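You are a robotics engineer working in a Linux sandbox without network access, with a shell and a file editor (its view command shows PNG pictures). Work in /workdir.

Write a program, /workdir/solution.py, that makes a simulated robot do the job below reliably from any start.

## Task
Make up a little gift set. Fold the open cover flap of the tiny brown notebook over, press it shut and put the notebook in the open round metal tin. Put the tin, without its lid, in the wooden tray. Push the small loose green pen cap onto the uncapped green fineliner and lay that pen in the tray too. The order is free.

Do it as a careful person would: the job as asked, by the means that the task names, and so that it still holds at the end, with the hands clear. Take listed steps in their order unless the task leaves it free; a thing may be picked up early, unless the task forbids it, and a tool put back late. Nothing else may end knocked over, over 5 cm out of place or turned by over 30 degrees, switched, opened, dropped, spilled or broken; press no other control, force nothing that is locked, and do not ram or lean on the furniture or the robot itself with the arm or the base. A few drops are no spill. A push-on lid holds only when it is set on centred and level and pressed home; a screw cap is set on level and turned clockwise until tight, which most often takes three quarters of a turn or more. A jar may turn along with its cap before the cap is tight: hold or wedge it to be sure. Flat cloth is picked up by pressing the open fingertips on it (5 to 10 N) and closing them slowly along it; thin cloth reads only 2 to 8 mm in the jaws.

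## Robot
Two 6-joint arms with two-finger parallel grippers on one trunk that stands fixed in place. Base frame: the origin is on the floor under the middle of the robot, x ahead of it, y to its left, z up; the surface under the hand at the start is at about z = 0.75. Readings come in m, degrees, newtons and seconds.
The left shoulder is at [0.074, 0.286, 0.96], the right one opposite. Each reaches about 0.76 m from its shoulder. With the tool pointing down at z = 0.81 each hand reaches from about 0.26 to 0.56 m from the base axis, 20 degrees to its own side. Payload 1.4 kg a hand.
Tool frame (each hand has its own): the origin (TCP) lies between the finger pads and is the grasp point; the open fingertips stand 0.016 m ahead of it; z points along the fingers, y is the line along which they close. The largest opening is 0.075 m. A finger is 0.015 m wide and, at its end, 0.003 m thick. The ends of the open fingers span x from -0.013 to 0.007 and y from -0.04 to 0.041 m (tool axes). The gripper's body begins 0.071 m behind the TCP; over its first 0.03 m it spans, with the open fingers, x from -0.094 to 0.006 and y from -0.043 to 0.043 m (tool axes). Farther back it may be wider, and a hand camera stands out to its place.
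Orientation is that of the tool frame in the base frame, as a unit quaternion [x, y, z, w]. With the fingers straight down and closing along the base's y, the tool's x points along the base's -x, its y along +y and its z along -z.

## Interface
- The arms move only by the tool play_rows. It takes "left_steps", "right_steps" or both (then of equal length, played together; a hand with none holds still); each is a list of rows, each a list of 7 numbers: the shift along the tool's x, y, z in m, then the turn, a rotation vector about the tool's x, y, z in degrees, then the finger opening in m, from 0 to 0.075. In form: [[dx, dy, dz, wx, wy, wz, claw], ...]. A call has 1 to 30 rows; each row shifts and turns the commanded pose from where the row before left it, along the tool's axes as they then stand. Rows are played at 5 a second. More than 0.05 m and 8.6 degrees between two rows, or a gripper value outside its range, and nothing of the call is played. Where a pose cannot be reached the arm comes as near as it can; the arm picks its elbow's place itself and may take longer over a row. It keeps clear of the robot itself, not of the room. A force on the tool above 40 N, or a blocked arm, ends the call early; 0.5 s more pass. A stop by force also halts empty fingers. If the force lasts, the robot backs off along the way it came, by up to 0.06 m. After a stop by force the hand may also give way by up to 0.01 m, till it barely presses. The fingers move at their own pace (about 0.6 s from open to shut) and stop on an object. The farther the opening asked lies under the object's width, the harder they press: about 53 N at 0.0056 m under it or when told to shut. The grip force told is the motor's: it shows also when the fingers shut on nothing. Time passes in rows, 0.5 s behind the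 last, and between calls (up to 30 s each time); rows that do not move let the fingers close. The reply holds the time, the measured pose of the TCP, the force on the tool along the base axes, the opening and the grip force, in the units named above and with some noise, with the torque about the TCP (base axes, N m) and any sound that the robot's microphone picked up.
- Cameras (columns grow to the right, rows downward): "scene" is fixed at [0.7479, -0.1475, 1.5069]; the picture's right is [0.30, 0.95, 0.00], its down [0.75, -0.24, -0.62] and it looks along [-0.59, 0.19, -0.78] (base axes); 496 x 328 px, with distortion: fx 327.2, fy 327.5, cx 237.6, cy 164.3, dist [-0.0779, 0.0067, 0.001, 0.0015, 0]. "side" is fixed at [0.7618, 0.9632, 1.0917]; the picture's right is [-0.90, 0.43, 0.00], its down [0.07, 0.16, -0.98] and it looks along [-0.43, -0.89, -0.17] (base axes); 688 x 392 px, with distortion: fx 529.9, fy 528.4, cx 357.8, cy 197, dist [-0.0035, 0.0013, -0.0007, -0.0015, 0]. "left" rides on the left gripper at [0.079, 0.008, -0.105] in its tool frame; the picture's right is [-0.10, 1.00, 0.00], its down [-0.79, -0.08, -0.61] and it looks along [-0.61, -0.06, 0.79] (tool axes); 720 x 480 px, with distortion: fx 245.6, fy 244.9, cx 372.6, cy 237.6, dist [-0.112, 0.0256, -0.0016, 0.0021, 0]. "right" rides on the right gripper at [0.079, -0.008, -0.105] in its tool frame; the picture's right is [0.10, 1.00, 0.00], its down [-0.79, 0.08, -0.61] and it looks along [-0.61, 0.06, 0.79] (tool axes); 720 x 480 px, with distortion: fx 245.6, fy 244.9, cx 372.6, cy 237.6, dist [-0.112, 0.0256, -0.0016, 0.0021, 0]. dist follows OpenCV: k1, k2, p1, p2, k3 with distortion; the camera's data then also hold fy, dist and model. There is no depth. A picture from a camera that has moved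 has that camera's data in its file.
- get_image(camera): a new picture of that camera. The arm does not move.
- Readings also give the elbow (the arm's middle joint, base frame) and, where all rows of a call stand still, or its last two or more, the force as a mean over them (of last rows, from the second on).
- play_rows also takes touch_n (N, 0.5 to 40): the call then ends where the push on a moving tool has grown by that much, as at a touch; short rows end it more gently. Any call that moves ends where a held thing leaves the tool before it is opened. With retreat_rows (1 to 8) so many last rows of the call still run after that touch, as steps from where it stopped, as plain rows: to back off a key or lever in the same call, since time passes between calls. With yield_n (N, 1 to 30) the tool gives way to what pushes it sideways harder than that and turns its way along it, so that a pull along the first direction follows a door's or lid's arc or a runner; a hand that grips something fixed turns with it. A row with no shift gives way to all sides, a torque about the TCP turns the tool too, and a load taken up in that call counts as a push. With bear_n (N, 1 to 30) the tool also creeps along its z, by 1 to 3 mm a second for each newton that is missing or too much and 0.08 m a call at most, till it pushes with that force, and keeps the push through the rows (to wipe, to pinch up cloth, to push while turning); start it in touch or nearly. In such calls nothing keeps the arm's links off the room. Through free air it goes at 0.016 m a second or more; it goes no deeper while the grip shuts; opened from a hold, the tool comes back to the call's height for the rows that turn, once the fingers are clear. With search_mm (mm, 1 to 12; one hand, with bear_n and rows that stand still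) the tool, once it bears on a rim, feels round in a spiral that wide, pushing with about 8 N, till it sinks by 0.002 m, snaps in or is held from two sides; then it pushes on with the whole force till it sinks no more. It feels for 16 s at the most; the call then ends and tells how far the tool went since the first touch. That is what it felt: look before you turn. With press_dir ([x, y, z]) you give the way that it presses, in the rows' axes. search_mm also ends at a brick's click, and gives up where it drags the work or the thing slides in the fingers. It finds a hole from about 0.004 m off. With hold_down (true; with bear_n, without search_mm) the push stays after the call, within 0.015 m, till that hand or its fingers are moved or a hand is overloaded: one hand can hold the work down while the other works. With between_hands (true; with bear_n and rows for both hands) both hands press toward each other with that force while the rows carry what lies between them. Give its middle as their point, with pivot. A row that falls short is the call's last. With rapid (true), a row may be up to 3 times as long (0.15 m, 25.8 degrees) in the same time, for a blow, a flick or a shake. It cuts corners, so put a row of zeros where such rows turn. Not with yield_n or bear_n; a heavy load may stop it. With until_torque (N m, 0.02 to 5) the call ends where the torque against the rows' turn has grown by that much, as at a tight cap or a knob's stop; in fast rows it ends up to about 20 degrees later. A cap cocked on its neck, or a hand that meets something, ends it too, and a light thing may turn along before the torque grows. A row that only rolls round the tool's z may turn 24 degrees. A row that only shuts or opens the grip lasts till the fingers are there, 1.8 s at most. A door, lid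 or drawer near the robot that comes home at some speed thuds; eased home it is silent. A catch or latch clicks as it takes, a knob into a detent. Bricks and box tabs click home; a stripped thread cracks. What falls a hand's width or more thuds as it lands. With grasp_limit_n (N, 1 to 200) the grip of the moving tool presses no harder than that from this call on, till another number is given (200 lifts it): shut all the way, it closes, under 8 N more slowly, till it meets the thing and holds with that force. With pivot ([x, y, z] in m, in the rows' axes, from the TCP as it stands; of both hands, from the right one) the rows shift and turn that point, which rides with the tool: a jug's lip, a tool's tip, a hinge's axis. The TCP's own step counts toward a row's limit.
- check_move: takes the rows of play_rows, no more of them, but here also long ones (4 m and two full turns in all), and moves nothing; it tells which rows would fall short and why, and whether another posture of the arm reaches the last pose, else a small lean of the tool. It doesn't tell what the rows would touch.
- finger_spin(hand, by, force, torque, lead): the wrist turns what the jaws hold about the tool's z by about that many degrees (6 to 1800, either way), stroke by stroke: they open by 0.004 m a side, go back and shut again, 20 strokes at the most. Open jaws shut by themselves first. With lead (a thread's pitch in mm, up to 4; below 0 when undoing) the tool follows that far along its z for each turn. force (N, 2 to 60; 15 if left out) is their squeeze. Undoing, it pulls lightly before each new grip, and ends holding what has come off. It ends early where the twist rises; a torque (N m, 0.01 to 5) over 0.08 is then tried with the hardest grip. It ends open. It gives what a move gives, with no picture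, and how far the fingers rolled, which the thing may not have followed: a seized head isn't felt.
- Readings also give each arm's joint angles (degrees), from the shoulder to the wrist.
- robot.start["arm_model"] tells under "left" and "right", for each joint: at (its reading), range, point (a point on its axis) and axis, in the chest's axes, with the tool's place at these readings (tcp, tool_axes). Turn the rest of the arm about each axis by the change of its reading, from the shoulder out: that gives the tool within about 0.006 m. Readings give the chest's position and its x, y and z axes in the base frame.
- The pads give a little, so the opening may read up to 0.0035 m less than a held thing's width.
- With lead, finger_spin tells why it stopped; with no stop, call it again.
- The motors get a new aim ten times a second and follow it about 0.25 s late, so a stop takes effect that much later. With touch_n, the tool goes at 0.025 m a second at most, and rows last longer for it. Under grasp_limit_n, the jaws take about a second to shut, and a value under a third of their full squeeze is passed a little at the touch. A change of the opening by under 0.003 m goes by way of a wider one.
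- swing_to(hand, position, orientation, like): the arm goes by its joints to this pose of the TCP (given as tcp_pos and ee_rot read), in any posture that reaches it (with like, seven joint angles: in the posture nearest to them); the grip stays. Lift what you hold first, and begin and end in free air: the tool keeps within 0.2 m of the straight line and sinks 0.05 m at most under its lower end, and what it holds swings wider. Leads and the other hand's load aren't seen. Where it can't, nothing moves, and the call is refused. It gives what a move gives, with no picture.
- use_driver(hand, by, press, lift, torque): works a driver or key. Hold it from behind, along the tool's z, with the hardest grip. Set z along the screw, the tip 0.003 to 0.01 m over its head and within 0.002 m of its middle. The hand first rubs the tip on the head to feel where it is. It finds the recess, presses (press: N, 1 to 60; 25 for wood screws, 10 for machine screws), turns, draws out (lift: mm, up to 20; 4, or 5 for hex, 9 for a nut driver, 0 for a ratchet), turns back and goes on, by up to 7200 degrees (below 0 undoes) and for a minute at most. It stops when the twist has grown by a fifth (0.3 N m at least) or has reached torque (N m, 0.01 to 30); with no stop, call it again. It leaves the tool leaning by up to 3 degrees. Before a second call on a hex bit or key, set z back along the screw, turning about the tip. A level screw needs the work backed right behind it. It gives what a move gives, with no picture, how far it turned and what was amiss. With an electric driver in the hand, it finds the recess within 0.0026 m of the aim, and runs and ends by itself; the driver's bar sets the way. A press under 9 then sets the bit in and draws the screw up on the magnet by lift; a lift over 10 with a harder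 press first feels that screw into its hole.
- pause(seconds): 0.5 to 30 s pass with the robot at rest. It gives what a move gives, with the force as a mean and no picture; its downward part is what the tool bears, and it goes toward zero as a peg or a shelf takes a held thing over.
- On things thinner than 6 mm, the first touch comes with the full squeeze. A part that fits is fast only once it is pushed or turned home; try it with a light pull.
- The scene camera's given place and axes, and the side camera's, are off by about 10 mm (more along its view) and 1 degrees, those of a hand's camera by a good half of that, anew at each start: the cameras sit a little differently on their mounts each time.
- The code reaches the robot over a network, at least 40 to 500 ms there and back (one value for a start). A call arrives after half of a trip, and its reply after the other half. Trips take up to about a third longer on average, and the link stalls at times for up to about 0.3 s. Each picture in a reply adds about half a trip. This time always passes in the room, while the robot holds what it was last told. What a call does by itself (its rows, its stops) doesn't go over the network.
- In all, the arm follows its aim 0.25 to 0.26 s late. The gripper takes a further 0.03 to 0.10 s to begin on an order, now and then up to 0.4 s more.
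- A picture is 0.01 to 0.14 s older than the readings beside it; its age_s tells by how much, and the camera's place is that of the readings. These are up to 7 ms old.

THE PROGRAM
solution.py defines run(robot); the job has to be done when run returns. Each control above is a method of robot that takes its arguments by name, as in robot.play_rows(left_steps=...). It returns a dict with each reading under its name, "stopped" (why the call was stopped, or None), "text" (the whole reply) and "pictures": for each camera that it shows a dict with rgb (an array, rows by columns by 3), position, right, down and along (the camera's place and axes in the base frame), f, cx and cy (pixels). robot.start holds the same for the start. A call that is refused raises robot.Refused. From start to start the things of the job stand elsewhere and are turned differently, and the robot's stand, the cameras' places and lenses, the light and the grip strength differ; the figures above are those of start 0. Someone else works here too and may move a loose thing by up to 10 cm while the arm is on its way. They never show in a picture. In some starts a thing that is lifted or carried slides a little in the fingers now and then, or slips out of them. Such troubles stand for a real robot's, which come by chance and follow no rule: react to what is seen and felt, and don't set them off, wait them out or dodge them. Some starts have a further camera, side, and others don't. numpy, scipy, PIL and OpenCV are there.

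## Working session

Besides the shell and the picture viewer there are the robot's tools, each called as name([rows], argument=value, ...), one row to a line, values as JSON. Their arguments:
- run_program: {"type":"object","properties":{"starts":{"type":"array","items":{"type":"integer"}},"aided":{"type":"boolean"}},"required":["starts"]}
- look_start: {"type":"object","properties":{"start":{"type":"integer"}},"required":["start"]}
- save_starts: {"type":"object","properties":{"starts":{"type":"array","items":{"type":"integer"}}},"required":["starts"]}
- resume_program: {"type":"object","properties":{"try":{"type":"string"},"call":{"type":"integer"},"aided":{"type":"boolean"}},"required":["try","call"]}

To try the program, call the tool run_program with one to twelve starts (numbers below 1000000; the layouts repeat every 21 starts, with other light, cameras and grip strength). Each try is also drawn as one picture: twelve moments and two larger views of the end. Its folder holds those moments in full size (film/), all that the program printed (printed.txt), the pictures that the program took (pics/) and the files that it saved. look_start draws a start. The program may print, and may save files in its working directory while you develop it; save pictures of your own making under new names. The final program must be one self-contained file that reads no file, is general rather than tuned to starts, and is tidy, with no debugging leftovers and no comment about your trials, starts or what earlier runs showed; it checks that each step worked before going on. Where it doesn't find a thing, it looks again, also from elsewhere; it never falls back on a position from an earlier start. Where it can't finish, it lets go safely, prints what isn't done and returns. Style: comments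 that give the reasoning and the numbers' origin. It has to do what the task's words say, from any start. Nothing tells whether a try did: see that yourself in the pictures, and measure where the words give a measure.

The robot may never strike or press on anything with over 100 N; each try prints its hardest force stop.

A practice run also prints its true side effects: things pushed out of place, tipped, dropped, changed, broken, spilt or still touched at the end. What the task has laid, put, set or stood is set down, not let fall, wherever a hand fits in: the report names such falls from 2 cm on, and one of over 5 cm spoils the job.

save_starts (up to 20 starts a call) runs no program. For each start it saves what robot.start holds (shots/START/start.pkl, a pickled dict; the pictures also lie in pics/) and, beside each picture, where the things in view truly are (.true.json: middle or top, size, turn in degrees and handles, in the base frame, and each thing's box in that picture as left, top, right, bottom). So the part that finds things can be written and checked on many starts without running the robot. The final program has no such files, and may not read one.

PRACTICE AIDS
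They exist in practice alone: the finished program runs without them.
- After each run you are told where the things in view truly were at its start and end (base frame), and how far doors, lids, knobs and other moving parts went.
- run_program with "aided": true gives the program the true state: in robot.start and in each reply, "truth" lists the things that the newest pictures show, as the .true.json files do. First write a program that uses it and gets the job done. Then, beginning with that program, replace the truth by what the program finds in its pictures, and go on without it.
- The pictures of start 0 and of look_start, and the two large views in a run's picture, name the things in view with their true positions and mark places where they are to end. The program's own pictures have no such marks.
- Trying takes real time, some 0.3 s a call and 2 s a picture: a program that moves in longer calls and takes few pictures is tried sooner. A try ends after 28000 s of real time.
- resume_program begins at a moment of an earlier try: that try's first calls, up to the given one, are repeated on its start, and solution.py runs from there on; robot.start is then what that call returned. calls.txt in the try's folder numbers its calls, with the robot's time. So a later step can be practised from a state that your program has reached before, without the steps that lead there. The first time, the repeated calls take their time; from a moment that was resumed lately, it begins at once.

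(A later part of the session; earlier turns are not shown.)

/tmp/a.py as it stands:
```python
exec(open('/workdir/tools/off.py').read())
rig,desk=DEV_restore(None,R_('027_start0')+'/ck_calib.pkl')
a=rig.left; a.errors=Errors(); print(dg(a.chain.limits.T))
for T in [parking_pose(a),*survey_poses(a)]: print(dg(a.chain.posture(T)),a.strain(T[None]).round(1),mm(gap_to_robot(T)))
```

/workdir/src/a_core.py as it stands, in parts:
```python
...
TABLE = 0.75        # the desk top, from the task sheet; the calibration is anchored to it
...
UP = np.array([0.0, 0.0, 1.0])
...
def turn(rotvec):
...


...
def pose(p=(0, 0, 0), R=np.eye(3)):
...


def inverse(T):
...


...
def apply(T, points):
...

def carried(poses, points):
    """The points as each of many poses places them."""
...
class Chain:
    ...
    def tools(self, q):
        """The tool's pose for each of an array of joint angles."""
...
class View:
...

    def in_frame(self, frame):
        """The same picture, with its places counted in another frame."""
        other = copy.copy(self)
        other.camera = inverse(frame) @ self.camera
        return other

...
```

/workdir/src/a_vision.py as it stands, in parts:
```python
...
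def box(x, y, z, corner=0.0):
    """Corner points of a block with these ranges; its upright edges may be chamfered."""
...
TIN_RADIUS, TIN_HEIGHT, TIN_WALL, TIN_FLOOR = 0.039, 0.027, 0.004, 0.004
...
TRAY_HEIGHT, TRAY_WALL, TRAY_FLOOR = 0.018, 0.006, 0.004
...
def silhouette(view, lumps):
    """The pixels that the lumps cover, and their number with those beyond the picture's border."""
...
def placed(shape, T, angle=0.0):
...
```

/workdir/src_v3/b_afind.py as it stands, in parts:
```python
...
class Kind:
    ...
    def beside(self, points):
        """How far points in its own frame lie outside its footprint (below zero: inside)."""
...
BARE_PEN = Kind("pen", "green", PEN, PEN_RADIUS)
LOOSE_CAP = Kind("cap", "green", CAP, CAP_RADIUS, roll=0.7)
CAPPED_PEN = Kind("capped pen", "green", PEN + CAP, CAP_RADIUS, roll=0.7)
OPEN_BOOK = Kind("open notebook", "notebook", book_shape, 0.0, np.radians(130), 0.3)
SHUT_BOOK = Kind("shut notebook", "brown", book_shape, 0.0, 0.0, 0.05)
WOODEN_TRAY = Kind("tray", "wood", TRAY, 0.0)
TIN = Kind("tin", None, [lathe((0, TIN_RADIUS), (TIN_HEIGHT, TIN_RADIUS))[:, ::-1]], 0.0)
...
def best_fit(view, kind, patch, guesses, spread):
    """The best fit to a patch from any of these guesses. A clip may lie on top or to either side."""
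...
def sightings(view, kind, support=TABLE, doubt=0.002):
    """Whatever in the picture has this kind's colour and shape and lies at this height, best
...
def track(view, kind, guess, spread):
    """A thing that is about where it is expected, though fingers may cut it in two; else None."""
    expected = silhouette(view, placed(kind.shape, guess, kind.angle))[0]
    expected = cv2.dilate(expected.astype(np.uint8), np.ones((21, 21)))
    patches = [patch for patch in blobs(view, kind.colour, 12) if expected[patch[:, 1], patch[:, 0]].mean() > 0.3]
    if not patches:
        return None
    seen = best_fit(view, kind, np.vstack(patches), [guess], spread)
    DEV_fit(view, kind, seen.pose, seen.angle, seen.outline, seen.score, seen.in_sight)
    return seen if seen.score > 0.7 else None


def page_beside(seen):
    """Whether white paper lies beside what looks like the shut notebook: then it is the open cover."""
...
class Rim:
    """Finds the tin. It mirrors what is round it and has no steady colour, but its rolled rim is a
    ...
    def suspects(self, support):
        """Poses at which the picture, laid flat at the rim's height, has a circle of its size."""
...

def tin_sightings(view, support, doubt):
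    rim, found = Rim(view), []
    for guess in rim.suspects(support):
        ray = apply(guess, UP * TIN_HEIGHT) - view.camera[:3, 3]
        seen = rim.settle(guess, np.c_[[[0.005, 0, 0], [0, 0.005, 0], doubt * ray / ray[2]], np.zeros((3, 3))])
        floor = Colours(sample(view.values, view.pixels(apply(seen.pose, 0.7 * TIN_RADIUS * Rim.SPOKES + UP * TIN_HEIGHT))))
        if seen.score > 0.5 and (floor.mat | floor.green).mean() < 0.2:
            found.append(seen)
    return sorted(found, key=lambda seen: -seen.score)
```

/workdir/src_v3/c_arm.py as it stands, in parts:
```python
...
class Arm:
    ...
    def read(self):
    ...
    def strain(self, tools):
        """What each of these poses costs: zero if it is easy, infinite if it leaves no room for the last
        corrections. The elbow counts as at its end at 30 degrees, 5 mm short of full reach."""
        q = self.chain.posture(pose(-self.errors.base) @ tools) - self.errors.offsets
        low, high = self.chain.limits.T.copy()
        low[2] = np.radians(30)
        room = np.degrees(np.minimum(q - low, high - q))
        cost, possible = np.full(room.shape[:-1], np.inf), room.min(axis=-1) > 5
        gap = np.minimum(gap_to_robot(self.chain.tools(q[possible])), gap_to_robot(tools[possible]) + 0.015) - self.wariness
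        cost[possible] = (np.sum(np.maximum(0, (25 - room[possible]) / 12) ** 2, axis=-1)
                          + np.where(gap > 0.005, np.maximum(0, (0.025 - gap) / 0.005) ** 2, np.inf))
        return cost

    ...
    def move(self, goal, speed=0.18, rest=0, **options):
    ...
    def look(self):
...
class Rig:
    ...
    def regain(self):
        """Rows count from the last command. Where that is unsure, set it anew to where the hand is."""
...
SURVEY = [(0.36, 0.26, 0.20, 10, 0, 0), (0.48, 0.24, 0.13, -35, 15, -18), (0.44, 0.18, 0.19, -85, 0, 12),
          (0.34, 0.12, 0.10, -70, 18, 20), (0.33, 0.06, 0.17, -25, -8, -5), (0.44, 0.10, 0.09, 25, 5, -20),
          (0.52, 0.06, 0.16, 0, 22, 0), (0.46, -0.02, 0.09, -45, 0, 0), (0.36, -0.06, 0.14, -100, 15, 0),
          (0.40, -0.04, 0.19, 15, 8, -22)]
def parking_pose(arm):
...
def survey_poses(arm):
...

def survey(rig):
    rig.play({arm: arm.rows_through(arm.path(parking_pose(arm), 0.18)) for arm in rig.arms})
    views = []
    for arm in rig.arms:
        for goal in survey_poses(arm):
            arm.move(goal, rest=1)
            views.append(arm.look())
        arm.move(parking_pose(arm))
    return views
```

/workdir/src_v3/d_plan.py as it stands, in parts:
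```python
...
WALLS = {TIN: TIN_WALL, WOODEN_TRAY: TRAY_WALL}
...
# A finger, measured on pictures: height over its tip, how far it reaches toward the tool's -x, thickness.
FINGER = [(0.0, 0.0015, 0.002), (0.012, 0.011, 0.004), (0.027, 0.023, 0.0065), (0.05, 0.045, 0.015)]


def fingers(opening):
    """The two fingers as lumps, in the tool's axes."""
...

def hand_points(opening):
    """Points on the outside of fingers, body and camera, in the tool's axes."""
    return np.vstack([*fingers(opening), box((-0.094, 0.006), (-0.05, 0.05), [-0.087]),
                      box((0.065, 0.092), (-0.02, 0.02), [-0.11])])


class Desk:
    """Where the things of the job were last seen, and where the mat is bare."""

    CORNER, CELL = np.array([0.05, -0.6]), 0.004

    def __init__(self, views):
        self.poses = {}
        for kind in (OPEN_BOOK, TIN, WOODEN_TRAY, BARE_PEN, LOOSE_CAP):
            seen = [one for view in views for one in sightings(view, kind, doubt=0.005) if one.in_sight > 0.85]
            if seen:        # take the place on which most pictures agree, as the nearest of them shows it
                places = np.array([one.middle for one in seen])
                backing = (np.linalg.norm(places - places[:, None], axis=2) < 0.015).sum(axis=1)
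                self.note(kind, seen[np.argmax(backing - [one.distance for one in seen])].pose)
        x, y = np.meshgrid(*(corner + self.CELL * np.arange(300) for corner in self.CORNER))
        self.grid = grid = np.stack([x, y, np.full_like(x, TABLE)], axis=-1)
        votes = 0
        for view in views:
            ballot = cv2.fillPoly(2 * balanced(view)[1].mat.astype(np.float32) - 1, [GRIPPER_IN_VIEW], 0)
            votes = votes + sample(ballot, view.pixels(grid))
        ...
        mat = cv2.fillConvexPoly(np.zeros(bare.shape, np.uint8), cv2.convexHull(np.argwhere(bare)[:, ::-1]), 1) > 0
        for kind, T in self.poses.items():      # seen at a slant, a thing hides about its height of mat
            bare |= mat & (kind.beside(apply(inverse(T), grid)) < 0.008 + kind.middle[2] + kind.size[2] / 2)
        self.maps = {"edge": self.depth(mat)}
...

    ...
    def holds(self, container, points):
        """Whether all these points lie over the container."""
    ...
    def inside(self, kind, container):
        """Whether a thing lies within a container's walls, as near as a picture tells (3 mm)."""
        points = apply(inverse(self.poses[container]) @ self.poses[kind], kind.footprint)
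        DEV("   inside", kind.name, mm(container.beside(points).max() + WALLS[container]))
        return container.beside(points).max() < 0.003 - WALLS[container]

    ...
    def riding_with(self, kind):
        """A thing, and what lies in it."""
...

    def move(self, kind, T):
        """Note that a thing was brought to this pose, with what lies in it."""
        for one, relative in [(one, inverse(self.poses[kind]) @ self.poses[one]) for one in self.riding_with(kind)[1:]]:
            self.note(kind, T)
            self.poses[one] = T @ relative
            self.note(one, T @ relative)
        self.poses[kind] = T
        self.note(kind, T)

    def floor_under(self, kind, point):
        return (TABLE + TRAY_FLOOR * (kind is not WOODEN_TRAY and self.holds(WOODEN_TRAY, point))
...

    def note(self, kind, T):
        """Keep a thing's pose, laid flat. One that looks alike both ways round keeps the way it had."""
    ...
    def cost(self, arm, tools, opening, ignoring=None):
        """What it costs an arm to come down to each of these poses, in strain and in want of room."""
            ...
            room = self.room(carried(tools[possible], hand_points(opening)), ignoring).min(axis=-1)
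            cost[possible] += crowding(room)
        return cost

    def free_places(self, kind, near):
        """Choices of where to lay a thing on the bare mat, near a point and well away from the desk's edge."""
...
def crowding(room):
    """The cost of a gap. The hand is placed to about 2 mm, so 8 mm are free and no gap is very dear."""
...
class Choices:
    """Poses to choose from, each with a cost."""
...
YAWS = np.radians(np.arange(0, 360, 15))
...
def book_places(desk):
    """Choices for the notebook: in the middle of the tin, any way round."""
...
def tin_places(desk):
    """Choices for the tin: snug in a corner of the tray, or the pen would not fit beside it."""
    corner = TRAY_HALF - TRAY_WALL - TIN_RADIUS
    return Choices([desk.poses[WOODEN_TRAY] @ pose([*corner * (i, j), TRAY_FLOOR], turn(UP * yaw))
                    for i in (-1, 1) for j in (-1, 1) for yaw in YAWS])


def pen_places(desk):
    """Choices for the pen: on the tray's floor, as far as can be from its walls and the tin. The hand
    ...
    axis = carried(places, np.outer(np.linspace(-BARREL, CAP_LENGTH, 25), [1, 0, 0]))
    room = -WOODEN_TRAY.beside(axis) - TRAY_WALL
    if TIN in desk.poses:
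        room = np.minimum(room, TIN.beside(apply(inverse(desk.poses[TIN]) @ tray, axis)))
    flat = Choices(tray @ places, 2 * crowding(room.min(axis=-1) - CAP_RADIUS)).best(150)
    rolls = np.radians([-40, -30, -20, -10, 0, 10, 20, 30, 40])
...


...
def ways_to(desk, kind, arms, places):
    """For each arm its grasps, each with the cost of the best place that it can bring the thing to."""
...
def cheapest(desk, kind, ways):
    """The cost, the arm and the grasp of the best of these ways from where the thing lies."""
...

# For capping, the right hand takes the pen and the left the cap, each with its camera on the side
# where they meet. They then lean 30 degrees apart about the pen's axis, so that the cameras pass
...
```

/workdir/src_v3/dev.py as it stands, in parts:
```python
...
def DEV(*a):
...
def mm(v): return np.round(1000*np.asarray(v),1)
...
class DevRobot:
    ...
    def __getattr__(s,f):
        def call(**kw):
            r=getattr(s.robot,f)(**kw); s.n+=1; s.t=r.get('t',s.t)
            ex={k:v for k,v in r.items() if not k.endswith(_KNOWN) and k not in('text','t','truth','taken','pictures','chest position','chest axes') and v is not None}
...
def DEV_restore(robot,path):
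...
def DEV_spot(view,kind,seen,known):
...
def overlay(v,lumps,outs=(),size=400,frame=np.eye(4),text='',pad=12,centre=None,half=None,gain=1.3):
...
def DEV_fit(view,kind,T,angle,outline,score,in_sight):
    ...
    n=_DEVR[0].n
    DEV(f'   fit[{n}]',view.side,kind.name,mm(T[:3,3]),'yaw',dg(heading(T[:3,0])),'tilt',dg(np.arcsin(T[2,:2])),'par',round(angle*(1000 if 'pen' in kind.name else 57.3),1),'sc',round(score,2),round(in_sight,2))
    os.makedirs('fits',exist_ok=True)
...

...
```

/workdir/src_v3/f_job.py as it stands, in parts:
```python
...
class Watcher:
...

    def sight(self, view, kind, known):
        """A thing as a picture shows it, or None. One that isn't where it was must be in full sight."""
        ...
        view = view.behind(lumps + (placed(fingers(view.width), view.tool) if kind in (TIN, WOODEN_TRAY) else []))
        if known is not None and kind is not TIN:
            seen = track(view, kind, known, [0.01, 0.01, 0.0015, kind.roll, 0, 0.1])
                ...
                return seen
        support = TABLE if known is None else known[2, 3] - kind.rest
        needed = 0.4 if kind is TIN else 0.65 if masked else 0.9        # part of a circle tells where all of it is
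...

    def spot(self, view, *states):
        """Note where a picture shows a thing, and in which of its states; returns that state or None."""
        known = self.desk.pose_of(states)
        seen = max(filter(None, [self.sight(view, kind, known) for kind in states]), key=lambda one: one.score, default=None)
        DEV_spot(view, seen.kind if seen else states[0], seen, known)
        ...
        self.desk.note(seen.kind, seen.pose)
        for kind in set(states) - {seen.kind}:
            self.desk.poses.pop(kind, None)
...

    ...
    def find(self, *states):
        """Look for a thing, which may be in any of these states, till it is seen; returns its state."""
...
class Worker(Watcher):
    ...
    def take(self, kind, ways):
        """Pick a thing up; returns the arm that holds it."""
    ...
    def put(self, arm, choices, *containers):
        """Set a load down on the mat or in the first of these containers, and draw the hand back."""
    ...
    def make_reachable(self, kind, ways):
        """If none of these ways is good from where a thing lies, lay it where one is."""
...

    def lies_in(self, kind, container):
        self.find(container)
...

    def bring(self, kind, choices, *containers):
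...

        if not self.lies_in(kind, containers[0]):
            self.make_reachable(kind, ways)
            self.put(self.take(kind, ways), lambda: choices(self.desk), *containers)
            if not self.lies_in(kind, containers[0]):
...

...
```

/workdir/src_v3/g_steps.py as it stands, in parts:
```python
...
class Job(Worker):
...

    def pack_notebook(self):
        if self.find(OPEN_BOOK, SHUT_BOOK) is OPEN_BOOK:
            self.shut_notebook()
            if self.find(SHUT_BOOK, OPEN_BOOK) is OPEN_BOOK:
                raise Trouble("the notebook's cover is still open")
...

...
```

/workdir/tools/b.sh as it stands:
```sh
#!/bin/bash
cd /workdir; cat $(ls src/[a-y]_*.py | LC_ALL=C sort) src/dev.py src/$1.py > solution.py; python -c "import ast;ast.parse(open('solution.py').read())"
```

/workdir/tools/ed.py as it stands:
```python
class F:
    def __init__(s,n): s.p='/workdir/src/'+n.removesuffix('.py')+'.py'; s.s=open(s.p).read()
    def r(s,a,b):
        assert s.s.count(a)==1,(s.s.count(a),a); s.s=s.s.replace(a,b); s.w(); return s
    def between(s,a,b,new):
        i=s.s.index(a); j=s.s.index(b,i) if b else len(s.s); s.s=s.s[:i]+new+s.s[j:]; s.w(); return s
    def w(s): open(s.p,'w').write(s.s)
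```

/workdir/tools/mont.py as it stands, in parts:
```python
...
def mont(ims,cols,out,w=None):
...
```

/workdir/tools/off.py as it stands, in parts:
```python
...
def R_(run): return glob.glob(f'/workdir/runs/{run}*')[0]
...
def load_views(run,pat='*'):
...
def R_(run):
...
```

```bash
cd /workdir && cat > /tmp/e.py <<'E'
exec(open('/workdir/tools/ed.py').read())
f=F('c_arm')
f.r("(0.33, 0.06, 0.17, -25, -8, -5)","(0.32, 0.07, 0.17, -25, -4, -5)").r("(0.46, -0.02, 0.09, -45, 0, 0)","(0.43, 0.0, 0.09, -45, 7, 0)")
f.between('def survey(rig):',None,'''def survey(rig):
    """Pictures of the desk from both hands. A pose that an arm fails to reach is left out."""
    def went(arm, goal):
        for speed in (0.18, 0.06):      # in a quick move the force reading may run away and stop the arm
            try:
                arm.move(goal, speed, rest=1)
                return True
            except Trouble as trouble:
                print(f"While looking round: {trouble}."); DEV("TROUBLE survey", trouble)
                rig.regain()
        return False

    views = []
    for arm in rig.arms:
        went(rig.other(arm), parking_pose(rig.other(arm)))
        views += [arm.look() for goal in survey_poses(arm) if went(arm, goal)]
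    return views


''')
f.r("np.where(gap > 0.005, np.maximum(0, (0.025 - gap) / 0.005) ** 2, np.inf))","np.where(gap > 0.006, np.maximum(0, (0.035 - gap) / 0.006) ** 2, np.inf))")
f=F('a_core')
f.r('''    def in_frame(self, frame):''','''    def through(self, window):
        """The same picture, with all left out that does not show through this ring of points."""
        other = copy.copy(self)
        other.covered = self.covered | ~silhouette(self, [window])[0]
        return other

    def in_frame(self, frame):''')
f=F('b_afind')
f.r('''    seen = best_fit(view, kind, np.vstack(patches), [guess], spread)''','''    patches = [patch for patch in patches if len(patch) > 0.08 * max(map(len, patches))]
    seen = best_fit(view, kind, np.vstack(patches), [guess], spread)''')
f.r("return seen if seen.score > 0.7 else None","return seen if seen.score > 0.6 else None")
f.r('''def tin_sightings(view, support, doubt):
    rim, found = Rim(view), []
    for guess in rim.suspects(support):''','''def tin_sightings(view, support, doubt, *expected):
    rim, found = Rim(view), []
    for guess in expected or rim.suspects(support):''')
f=F('d_plan')
f.between('''        self.poses = {}
        for kind in (OPEN_BOOK''','''        x, y = np.meshgrid(*(corner''','''        self.poses, taken = {}, []
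        for kind in (OPEN_BOOK, TIN, WOODEN_TRAY, BARE_PEN, LOOSE_CAP):
            seen = [one for view in views for one in sightings(view, kind, doubt=0.005) if one.in_sight > 0.85]
            for one in agreed_places(seen):
                self.note(kind, one.pose)
                taken.append((kind, self.poses[kind]))
''')
f.r("for kind, T in self.poses.items():      # seen at a slant","for kind, T in taken:       # seen at a slant")
f.r('''class Desk:
''','''def agreed_places(seen):
    """Of sightings in the order of time: the place on which most agree, as the nearest picture shows it.
    Then, if the thing was moved afterwards, its new place."""
    chosen = []
    while len(seen) > len(chosen):
        places = np.array([one.middle for one in seen])
        agree = np.linalg.norm(places - places[:, None], axis=2) < 0.015
        best = np.argmax(agree.sum(axis=1) - [one.distance for one in seen])
        chosen.append(seen[best])
        seen = [one for one in seen[np.flatnonzero(agree[best])[-1] + 1:]
                if 0.025 < np.linalg.norm(one.middle - places[best]) < 0.13]
    return chosen


class Desk:
''')
f.r('''            cost[possible] += crowding(room)
''','''            camera = carried(tools[possible], CAMERA).mean(axis=-2)     # behind x = 0.2 the robot's plate is in its view
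            cost[possible] += crowding(room) + np.maximum(0, (0.2 - camera[:, 0]) / 0.015) ** 2
''')
f.r('''def hand_points(opening):
    """Points on the outside of fingers, body and camera, in the tool's axes."""
    return np.vstack([*fingers(opening), box((-0.094, 0.006), (-0.05, 0.05), [-0.087]),
                      box((0.065, 0.092), (-0.02, 0.02), [-0.11])])''','''def hand_points(opening):
    """Points on the outside of fingers, body and camera, in the tool's axes."""
    return np.vstack([*fingers(opening), BODY, CAMERA])''')
f.r('''(0.05, 0.045, 0.015)]
''','''(0.05, 0.045, 0.015)]
BODY, CAMERA = box((-0.094, 0.006), (-0.05, 0.05), [-0.087]), box((0.065, 0.092), (-0.02, 0.02), [-0.11])
''')
f.r('''as near as a picture tells (3 mm)."""''','''as near as a picture tells: to 3 mm, in the dark tin to 5."""''')
f.r("< 0.003 - WALLS[container]","< (0.005 if container is TIN else 0.003) - WALLS[container]")
f.between('''    def move(self, kind, T):''','''    def floor_under''','''    def move(self, kind, T):
        """Note that a thing has come to this pose, with what lies in it."""
        riders = {one: T @ inverse(self.poses[kind]) @ self.poses[one] for one in self.riding_with(kind)[1:]}
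        for one, new in {kind: T, **riders}.items():
            self.poses[one] = new
            self.note(one, new)

''')
f.r('''# For capping, the right hand''','''def filling_cost(desk, arms, place):
    """What it would cost to bring the notebook into the tin if that stood at this place."""
    desk = copy.copy(desk)
    desk.poses = {**desk.poses, TIN: pose(place)}
    return cheapest(desk, SHUT_BOOK, ways_to(desk, SHUT_BOOK, arms, book_places(desk)))[0]


# For capping, the right hand''')
f.s=f.s.rstrip('\n')+'\n\n\n'; f.w()
f=F('f_job')
f.between('''        if known is not None and kind is not TIN:''','''        support = TABLE if''','''        seen = known is not None and self.confirm(view, kind, known)
        if seen:
            return seen
''')
f.r('''    def sight(self, view, kind, known):''','''    def confirm(self, view, kind, known):
        """A thing that a picture shows where it was, or None. For that, a part of it is enough."""
        if kind is TIN:
            return next((one for one in tin_sightings(view, known[2, 3], 0.005, known) if one.score > 0.6), None)
        if kind in self.desk.riding_with(TIN):
            view = view.through(apply(self.desk.poses[TIN], (TIN_RADIUS - 0.002) * Rim.SPOKES + UP * TIN_HEIGHT))
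        seen = track(view, kind, known, [0.01, 0.01, 0.0015, kind.roll, 0, 0.1])
        score = 0.73 if kind.colour == "green" else 0.8     # on a thin thing each pixel of blur counts
        return seen if seen and seen.score > score and seen.in_sight > (0.12 if kind is WOODEN_TRAY else 0.5) else None

    def sight(self, view, kind, known):''')
f.between('''        seen = max(filter(None''','''        for kind in set(states)''','''        seen = [one for one in (self.sight(view, kind, known) for kind in states) if one and self.plausible(one)]
        seen = max(seen, key=lambda one: one.score + 0.02 * (one.kind in self.desk.poses), default=None)
        DEV_spot(view, seen.kind if seen else states[0], seen, known)
        if not seen:
            return None
        if seen.kind is TIN:
            self.desk.move(TIN, seen.pose)
        else:
            self.desk.poses[seen.kind] = seen.pose if known is None else known
            self.desk.note(seen.kind, seen.pose)
''')
f.r('''    def spot(self, view, *states):''','''    def plausible(self, seen):
        """The open notebook shows its white page, and the shut one does not. The tin's floor may look white, too."""
        if seen.kind is OPEN_BOOK:
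            return seen.view.colours.white[tuple(seen.outline.patch.T[::-1])].mean() > 0.05
        return seen.kind is not SHUT_BOOK or self.desk.holds(TIN, seen.middle) or not page_beside(seen)

    def spot(self, view, *states):''')
f.r('''    def lies_in(self, kind, container):''','''    def make_tin_handy(self):
        """If the notebook would go into the tin much more easily elsewhere, stand the tin there."""
        desk, arms = self.desk, self.rig.arms
        direct = filling_cost(desk, arms, desk.poses[TIN][:3, 3])
        if direct > 5:
            places = desk.free_places(TIN, desk.poses[TIN][:3, 3]).best(900)
            spots, which = np.unique(places.poses[:, :3, 3].round(4), axis=0, return_inverse=True)
            places.costs = places.costs + np.array([filling_cost(desk, arms, spot) for spot in spots])[which.ravel()]
            DEV("tin handy", direct, places.costs.min())
            if places.costs.min() + 2 < direct:
                ways = ways_to(desk, TIN, arms, places.best(120))
                self.put(self.take(TIN, lambda: ways), lambda: places)
                self.find(TIN)

    def lies_in(self, kind, container):''')
f.r('''            self.make_reachable(kind, ways)
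            self.put(self.take(kind, ways), lambda: choices''','''            if containers[0] is TIN:
                self.make_tin_handy()
            self.make_reachable(kind, ways)
            self.put(self.take(kind, ways), lambda: choices''')
f=F('dev')
f.r("            r=getattr(s.robot,f)(**kw); s.n+=1","            if s.n>800: raise RuntimeError('budget')\n            r=getattr(s.robot,f)(**kw); s.n+=1")
f.r("(1000 if 'pen' in kind.name else 57.3)","57.3")
E
python /tmp/e.py && python /tmp/a.py | sed -n '7p;10p' && cat > /tmp/b.py <<'E'
exec(open('/workdir/tools/off.py').read())
import time
run='027_start8'
rig,desk=DEV_restore(None,R_(run)+'/ck_pen.pkl'); J=Job(rig,desk); ims=[]
for v in load_views(run,'3[2-5]*')[:15]:
    print(v.name,J.spot(v,TIN) and 1,end=' ')
    s=J.sight(v,SHUT_BOOK,desk.poses[SHUT_BOOK])
    st=J.spot(v,OPEN_BOOK,SHUT_BOOK); print(st and st.name,end=' '); desk.inside(SHUT_BOOK,TIN)
    if s: ims.append(overlay(v,placed(book_shape,s.pose,s.angle),[s.outline],300,pad=25,text=f'{v.name} {s.score:.2f} {s.in_sight:.2f}'))
mont(ims,5,'/workdir/v/a.png')
for run in ['027_start0','027_start4','027_start8','027_start9','027_start10','026_start2']:
    rig,desk=DEV_restore(None,R_(run)+'/ck_fold.pkl'); arms=rig.arms; t=time.time()
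    places = desk.free_places(TIN, desk.poses[TIN][:3, 3]).best(900)
    spots, which = np.unique(places.poses[:, :3, 3].round(4), axis=0, return_inverse=True)
    places.costs = places.costs + np.array([filling_cost(desk, arms, spot) for spot in spots])[which.ravel()]
    c,a,g=cheapest(desk,TIN,ways_to(desk, TIN, arms, places.best(120)))
    print(run,mm(desk.poses[TIN][:2,3]),filling_cost(desk,arms,desk.poses[TIN][:3,3]).round(1),places.costs.min().round(1),mm(places.best(1).poses[0,:2,3]),len(spots),'take',c.round(1),a.side,round(time.time()-t,1))
E
python /tmp/b.py
```

```text
[ 41.2   3.9 131.1  19.4  97.8 -33.8] [0.] 99.9
[ 29.   49.1  47.2  64.2 100.5  27.2] [0.4] 256.7
320_left_ 1 shut notebook    inside shut notebook 2.9
322_left_ 1 shut notebook    inside shut notebook 2.1
324_left_ 1 shut notebook    inside shut notebook 4.2
326_left_ 1 shut notebook    inside shut notebook 1.2
328_left_ 1 shut notebook    inside shut notebook 3.2
330_left_ 1 shut notebook    inside shut notebook 3.5
332_left_ 1 shut notebook    inside shut notebook 2.6
334_left_ 1 shut notebook    inside shut notebook 3.7
336_left_ 1 shut notebook    inside shut notebook 3.5
338_left_ 1 shut notebook    inside shut notebook 1.6
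340_left_ 1 shut notebook    inside shut notebook 2.8
342_left_ 1 shut notebook    inside shut notebook 4.0
344_left_ 1 shut notebook    inside shut notebook 3.1
346_left_ 1 shut notebook    inside shut notebook 3.1
348_left_ 1 shut notebook    inside shut notebook 1.3
027_start0 [211.6 -82.3] 56.7 3.4 [280. -40.] 75 take 3.8 right 1.8
027_start4 [ 246.5 -102.8] 7.3 2.9 [ 280. -100.] 75 take 2.9 right 1.8
027_start8 [462.9  -4.6] 3.2 2.8 [460. -20.] 75 take 2.8 right 1.6
027_start9 [ 325.2 -126.7] 2.6 2.7 [ 340. -120.] 75 take 2.7 right 1.9
027_start10 [ 402.4 -174.4] 2.6 2.6 [ 400. -180.] 75 take 2.6 right 1.6
026_start2 [ 334.3 -100. ] 2.6 2.6 [ 340. -100.] 75 take 2.6 left 1.8
```

View /workdir/v/a.png

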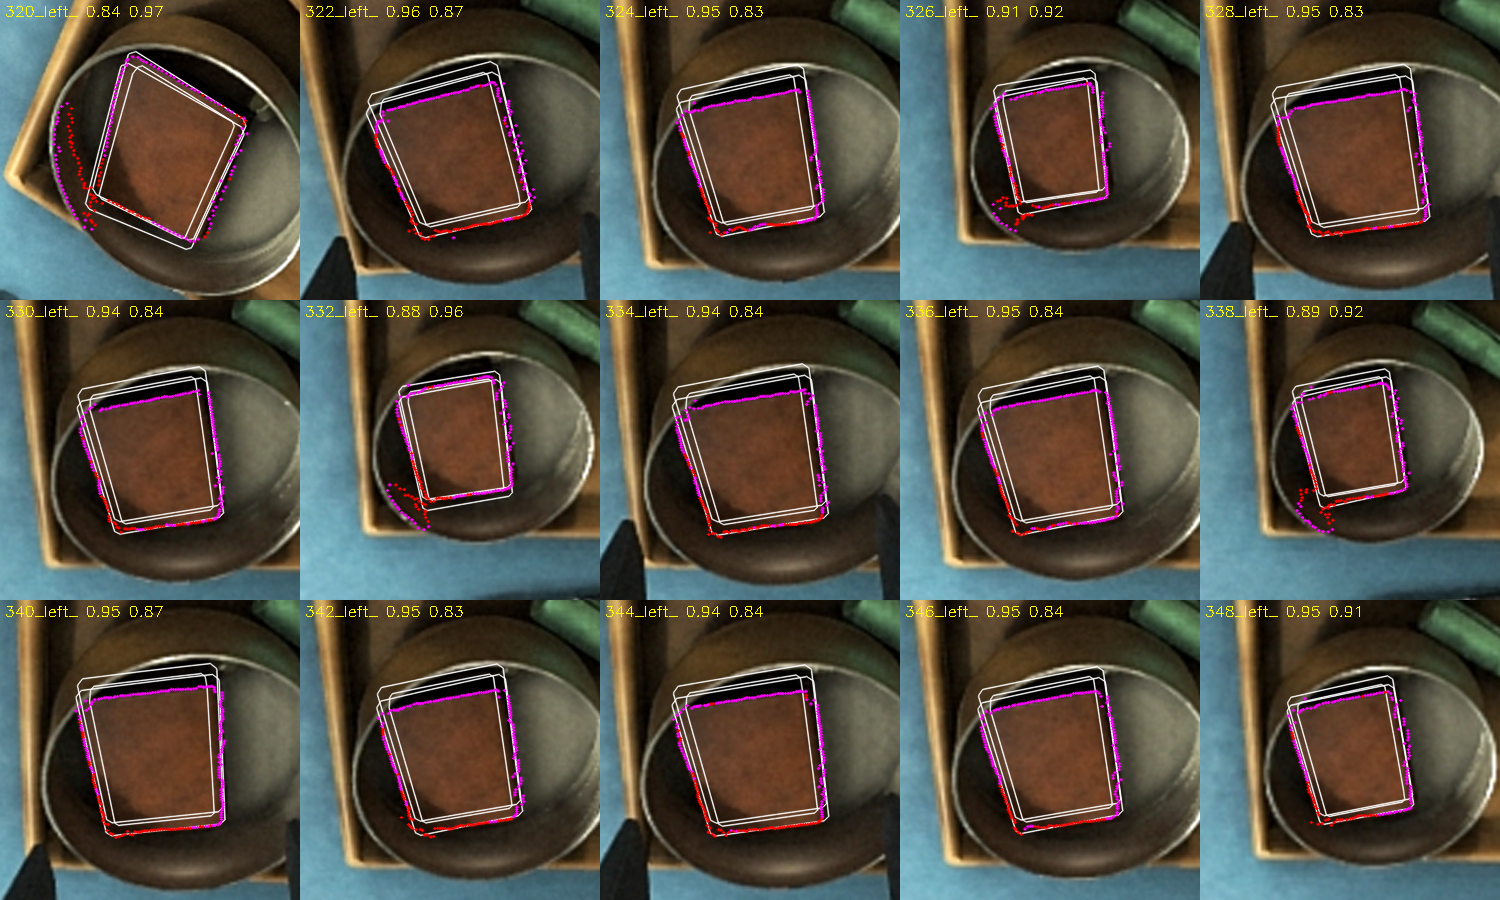

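```bash
cd /workdir && cat > /tmp/e.py <<'E'
exec(open('/workdir/tools/ed.py').read())
f=F('d_plan')
f.r("in the dark tin to 5.","in the dark tin to 7.").r("(0.005 if container is TIN else 0.003)","(0.007 if container is TIN else 0.003)")
f.between('''    return Choices([desk.poses[WOODEN_TRAY] @ pose([*corner''','''def pen_places''','''    places = np.array([desk.poses[WOODEN_TRAY] @ pose([*corner * (i, j), TRAY_FLOOR], turn(UP * yaw))
                       for i in (-1, 1) for j in (-1, 1) for yaw in YAWS])
    if CAPPED_PEN not in desk.poses:
        return Choices(places)
    return Choices(places, crowding(CAPPED_PEN.beside(apply(inverse(desk.poses[CAPPED_PEN]), places[:, :3, 3])) - TIN_RADIUS) / 4)


''')
f.between('''    room = -WOODEN_TRAY.beside(axis)''','''    flat = Choices(tray''','''    tin = desk.poses.get(TIN, np.eye(4))
    if not desk.holds(WOODEN_TRAY, tin[:3, 3]):     # keep the nearest corner for it
        tin = min(tin_places(desk).poses, key=lambda place: place[0, 3])
    room = np.minimum(-WOODEN_TRAY.beside(axis) - TRAY_WALL, TIN.beside(apply(inverse(tin) @ tray, axis)))
''')
f=F('g_steps')
f.r('''    def pack_notebook(self):
''','''    def pack_notebook(self):
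        if SHUT_BOOK in self.desk.riding_with(TIN):
            self.find(TIN)
''')
E
python /tmp/e.py && tools/b.sh e9
```

```text
(no output)
```

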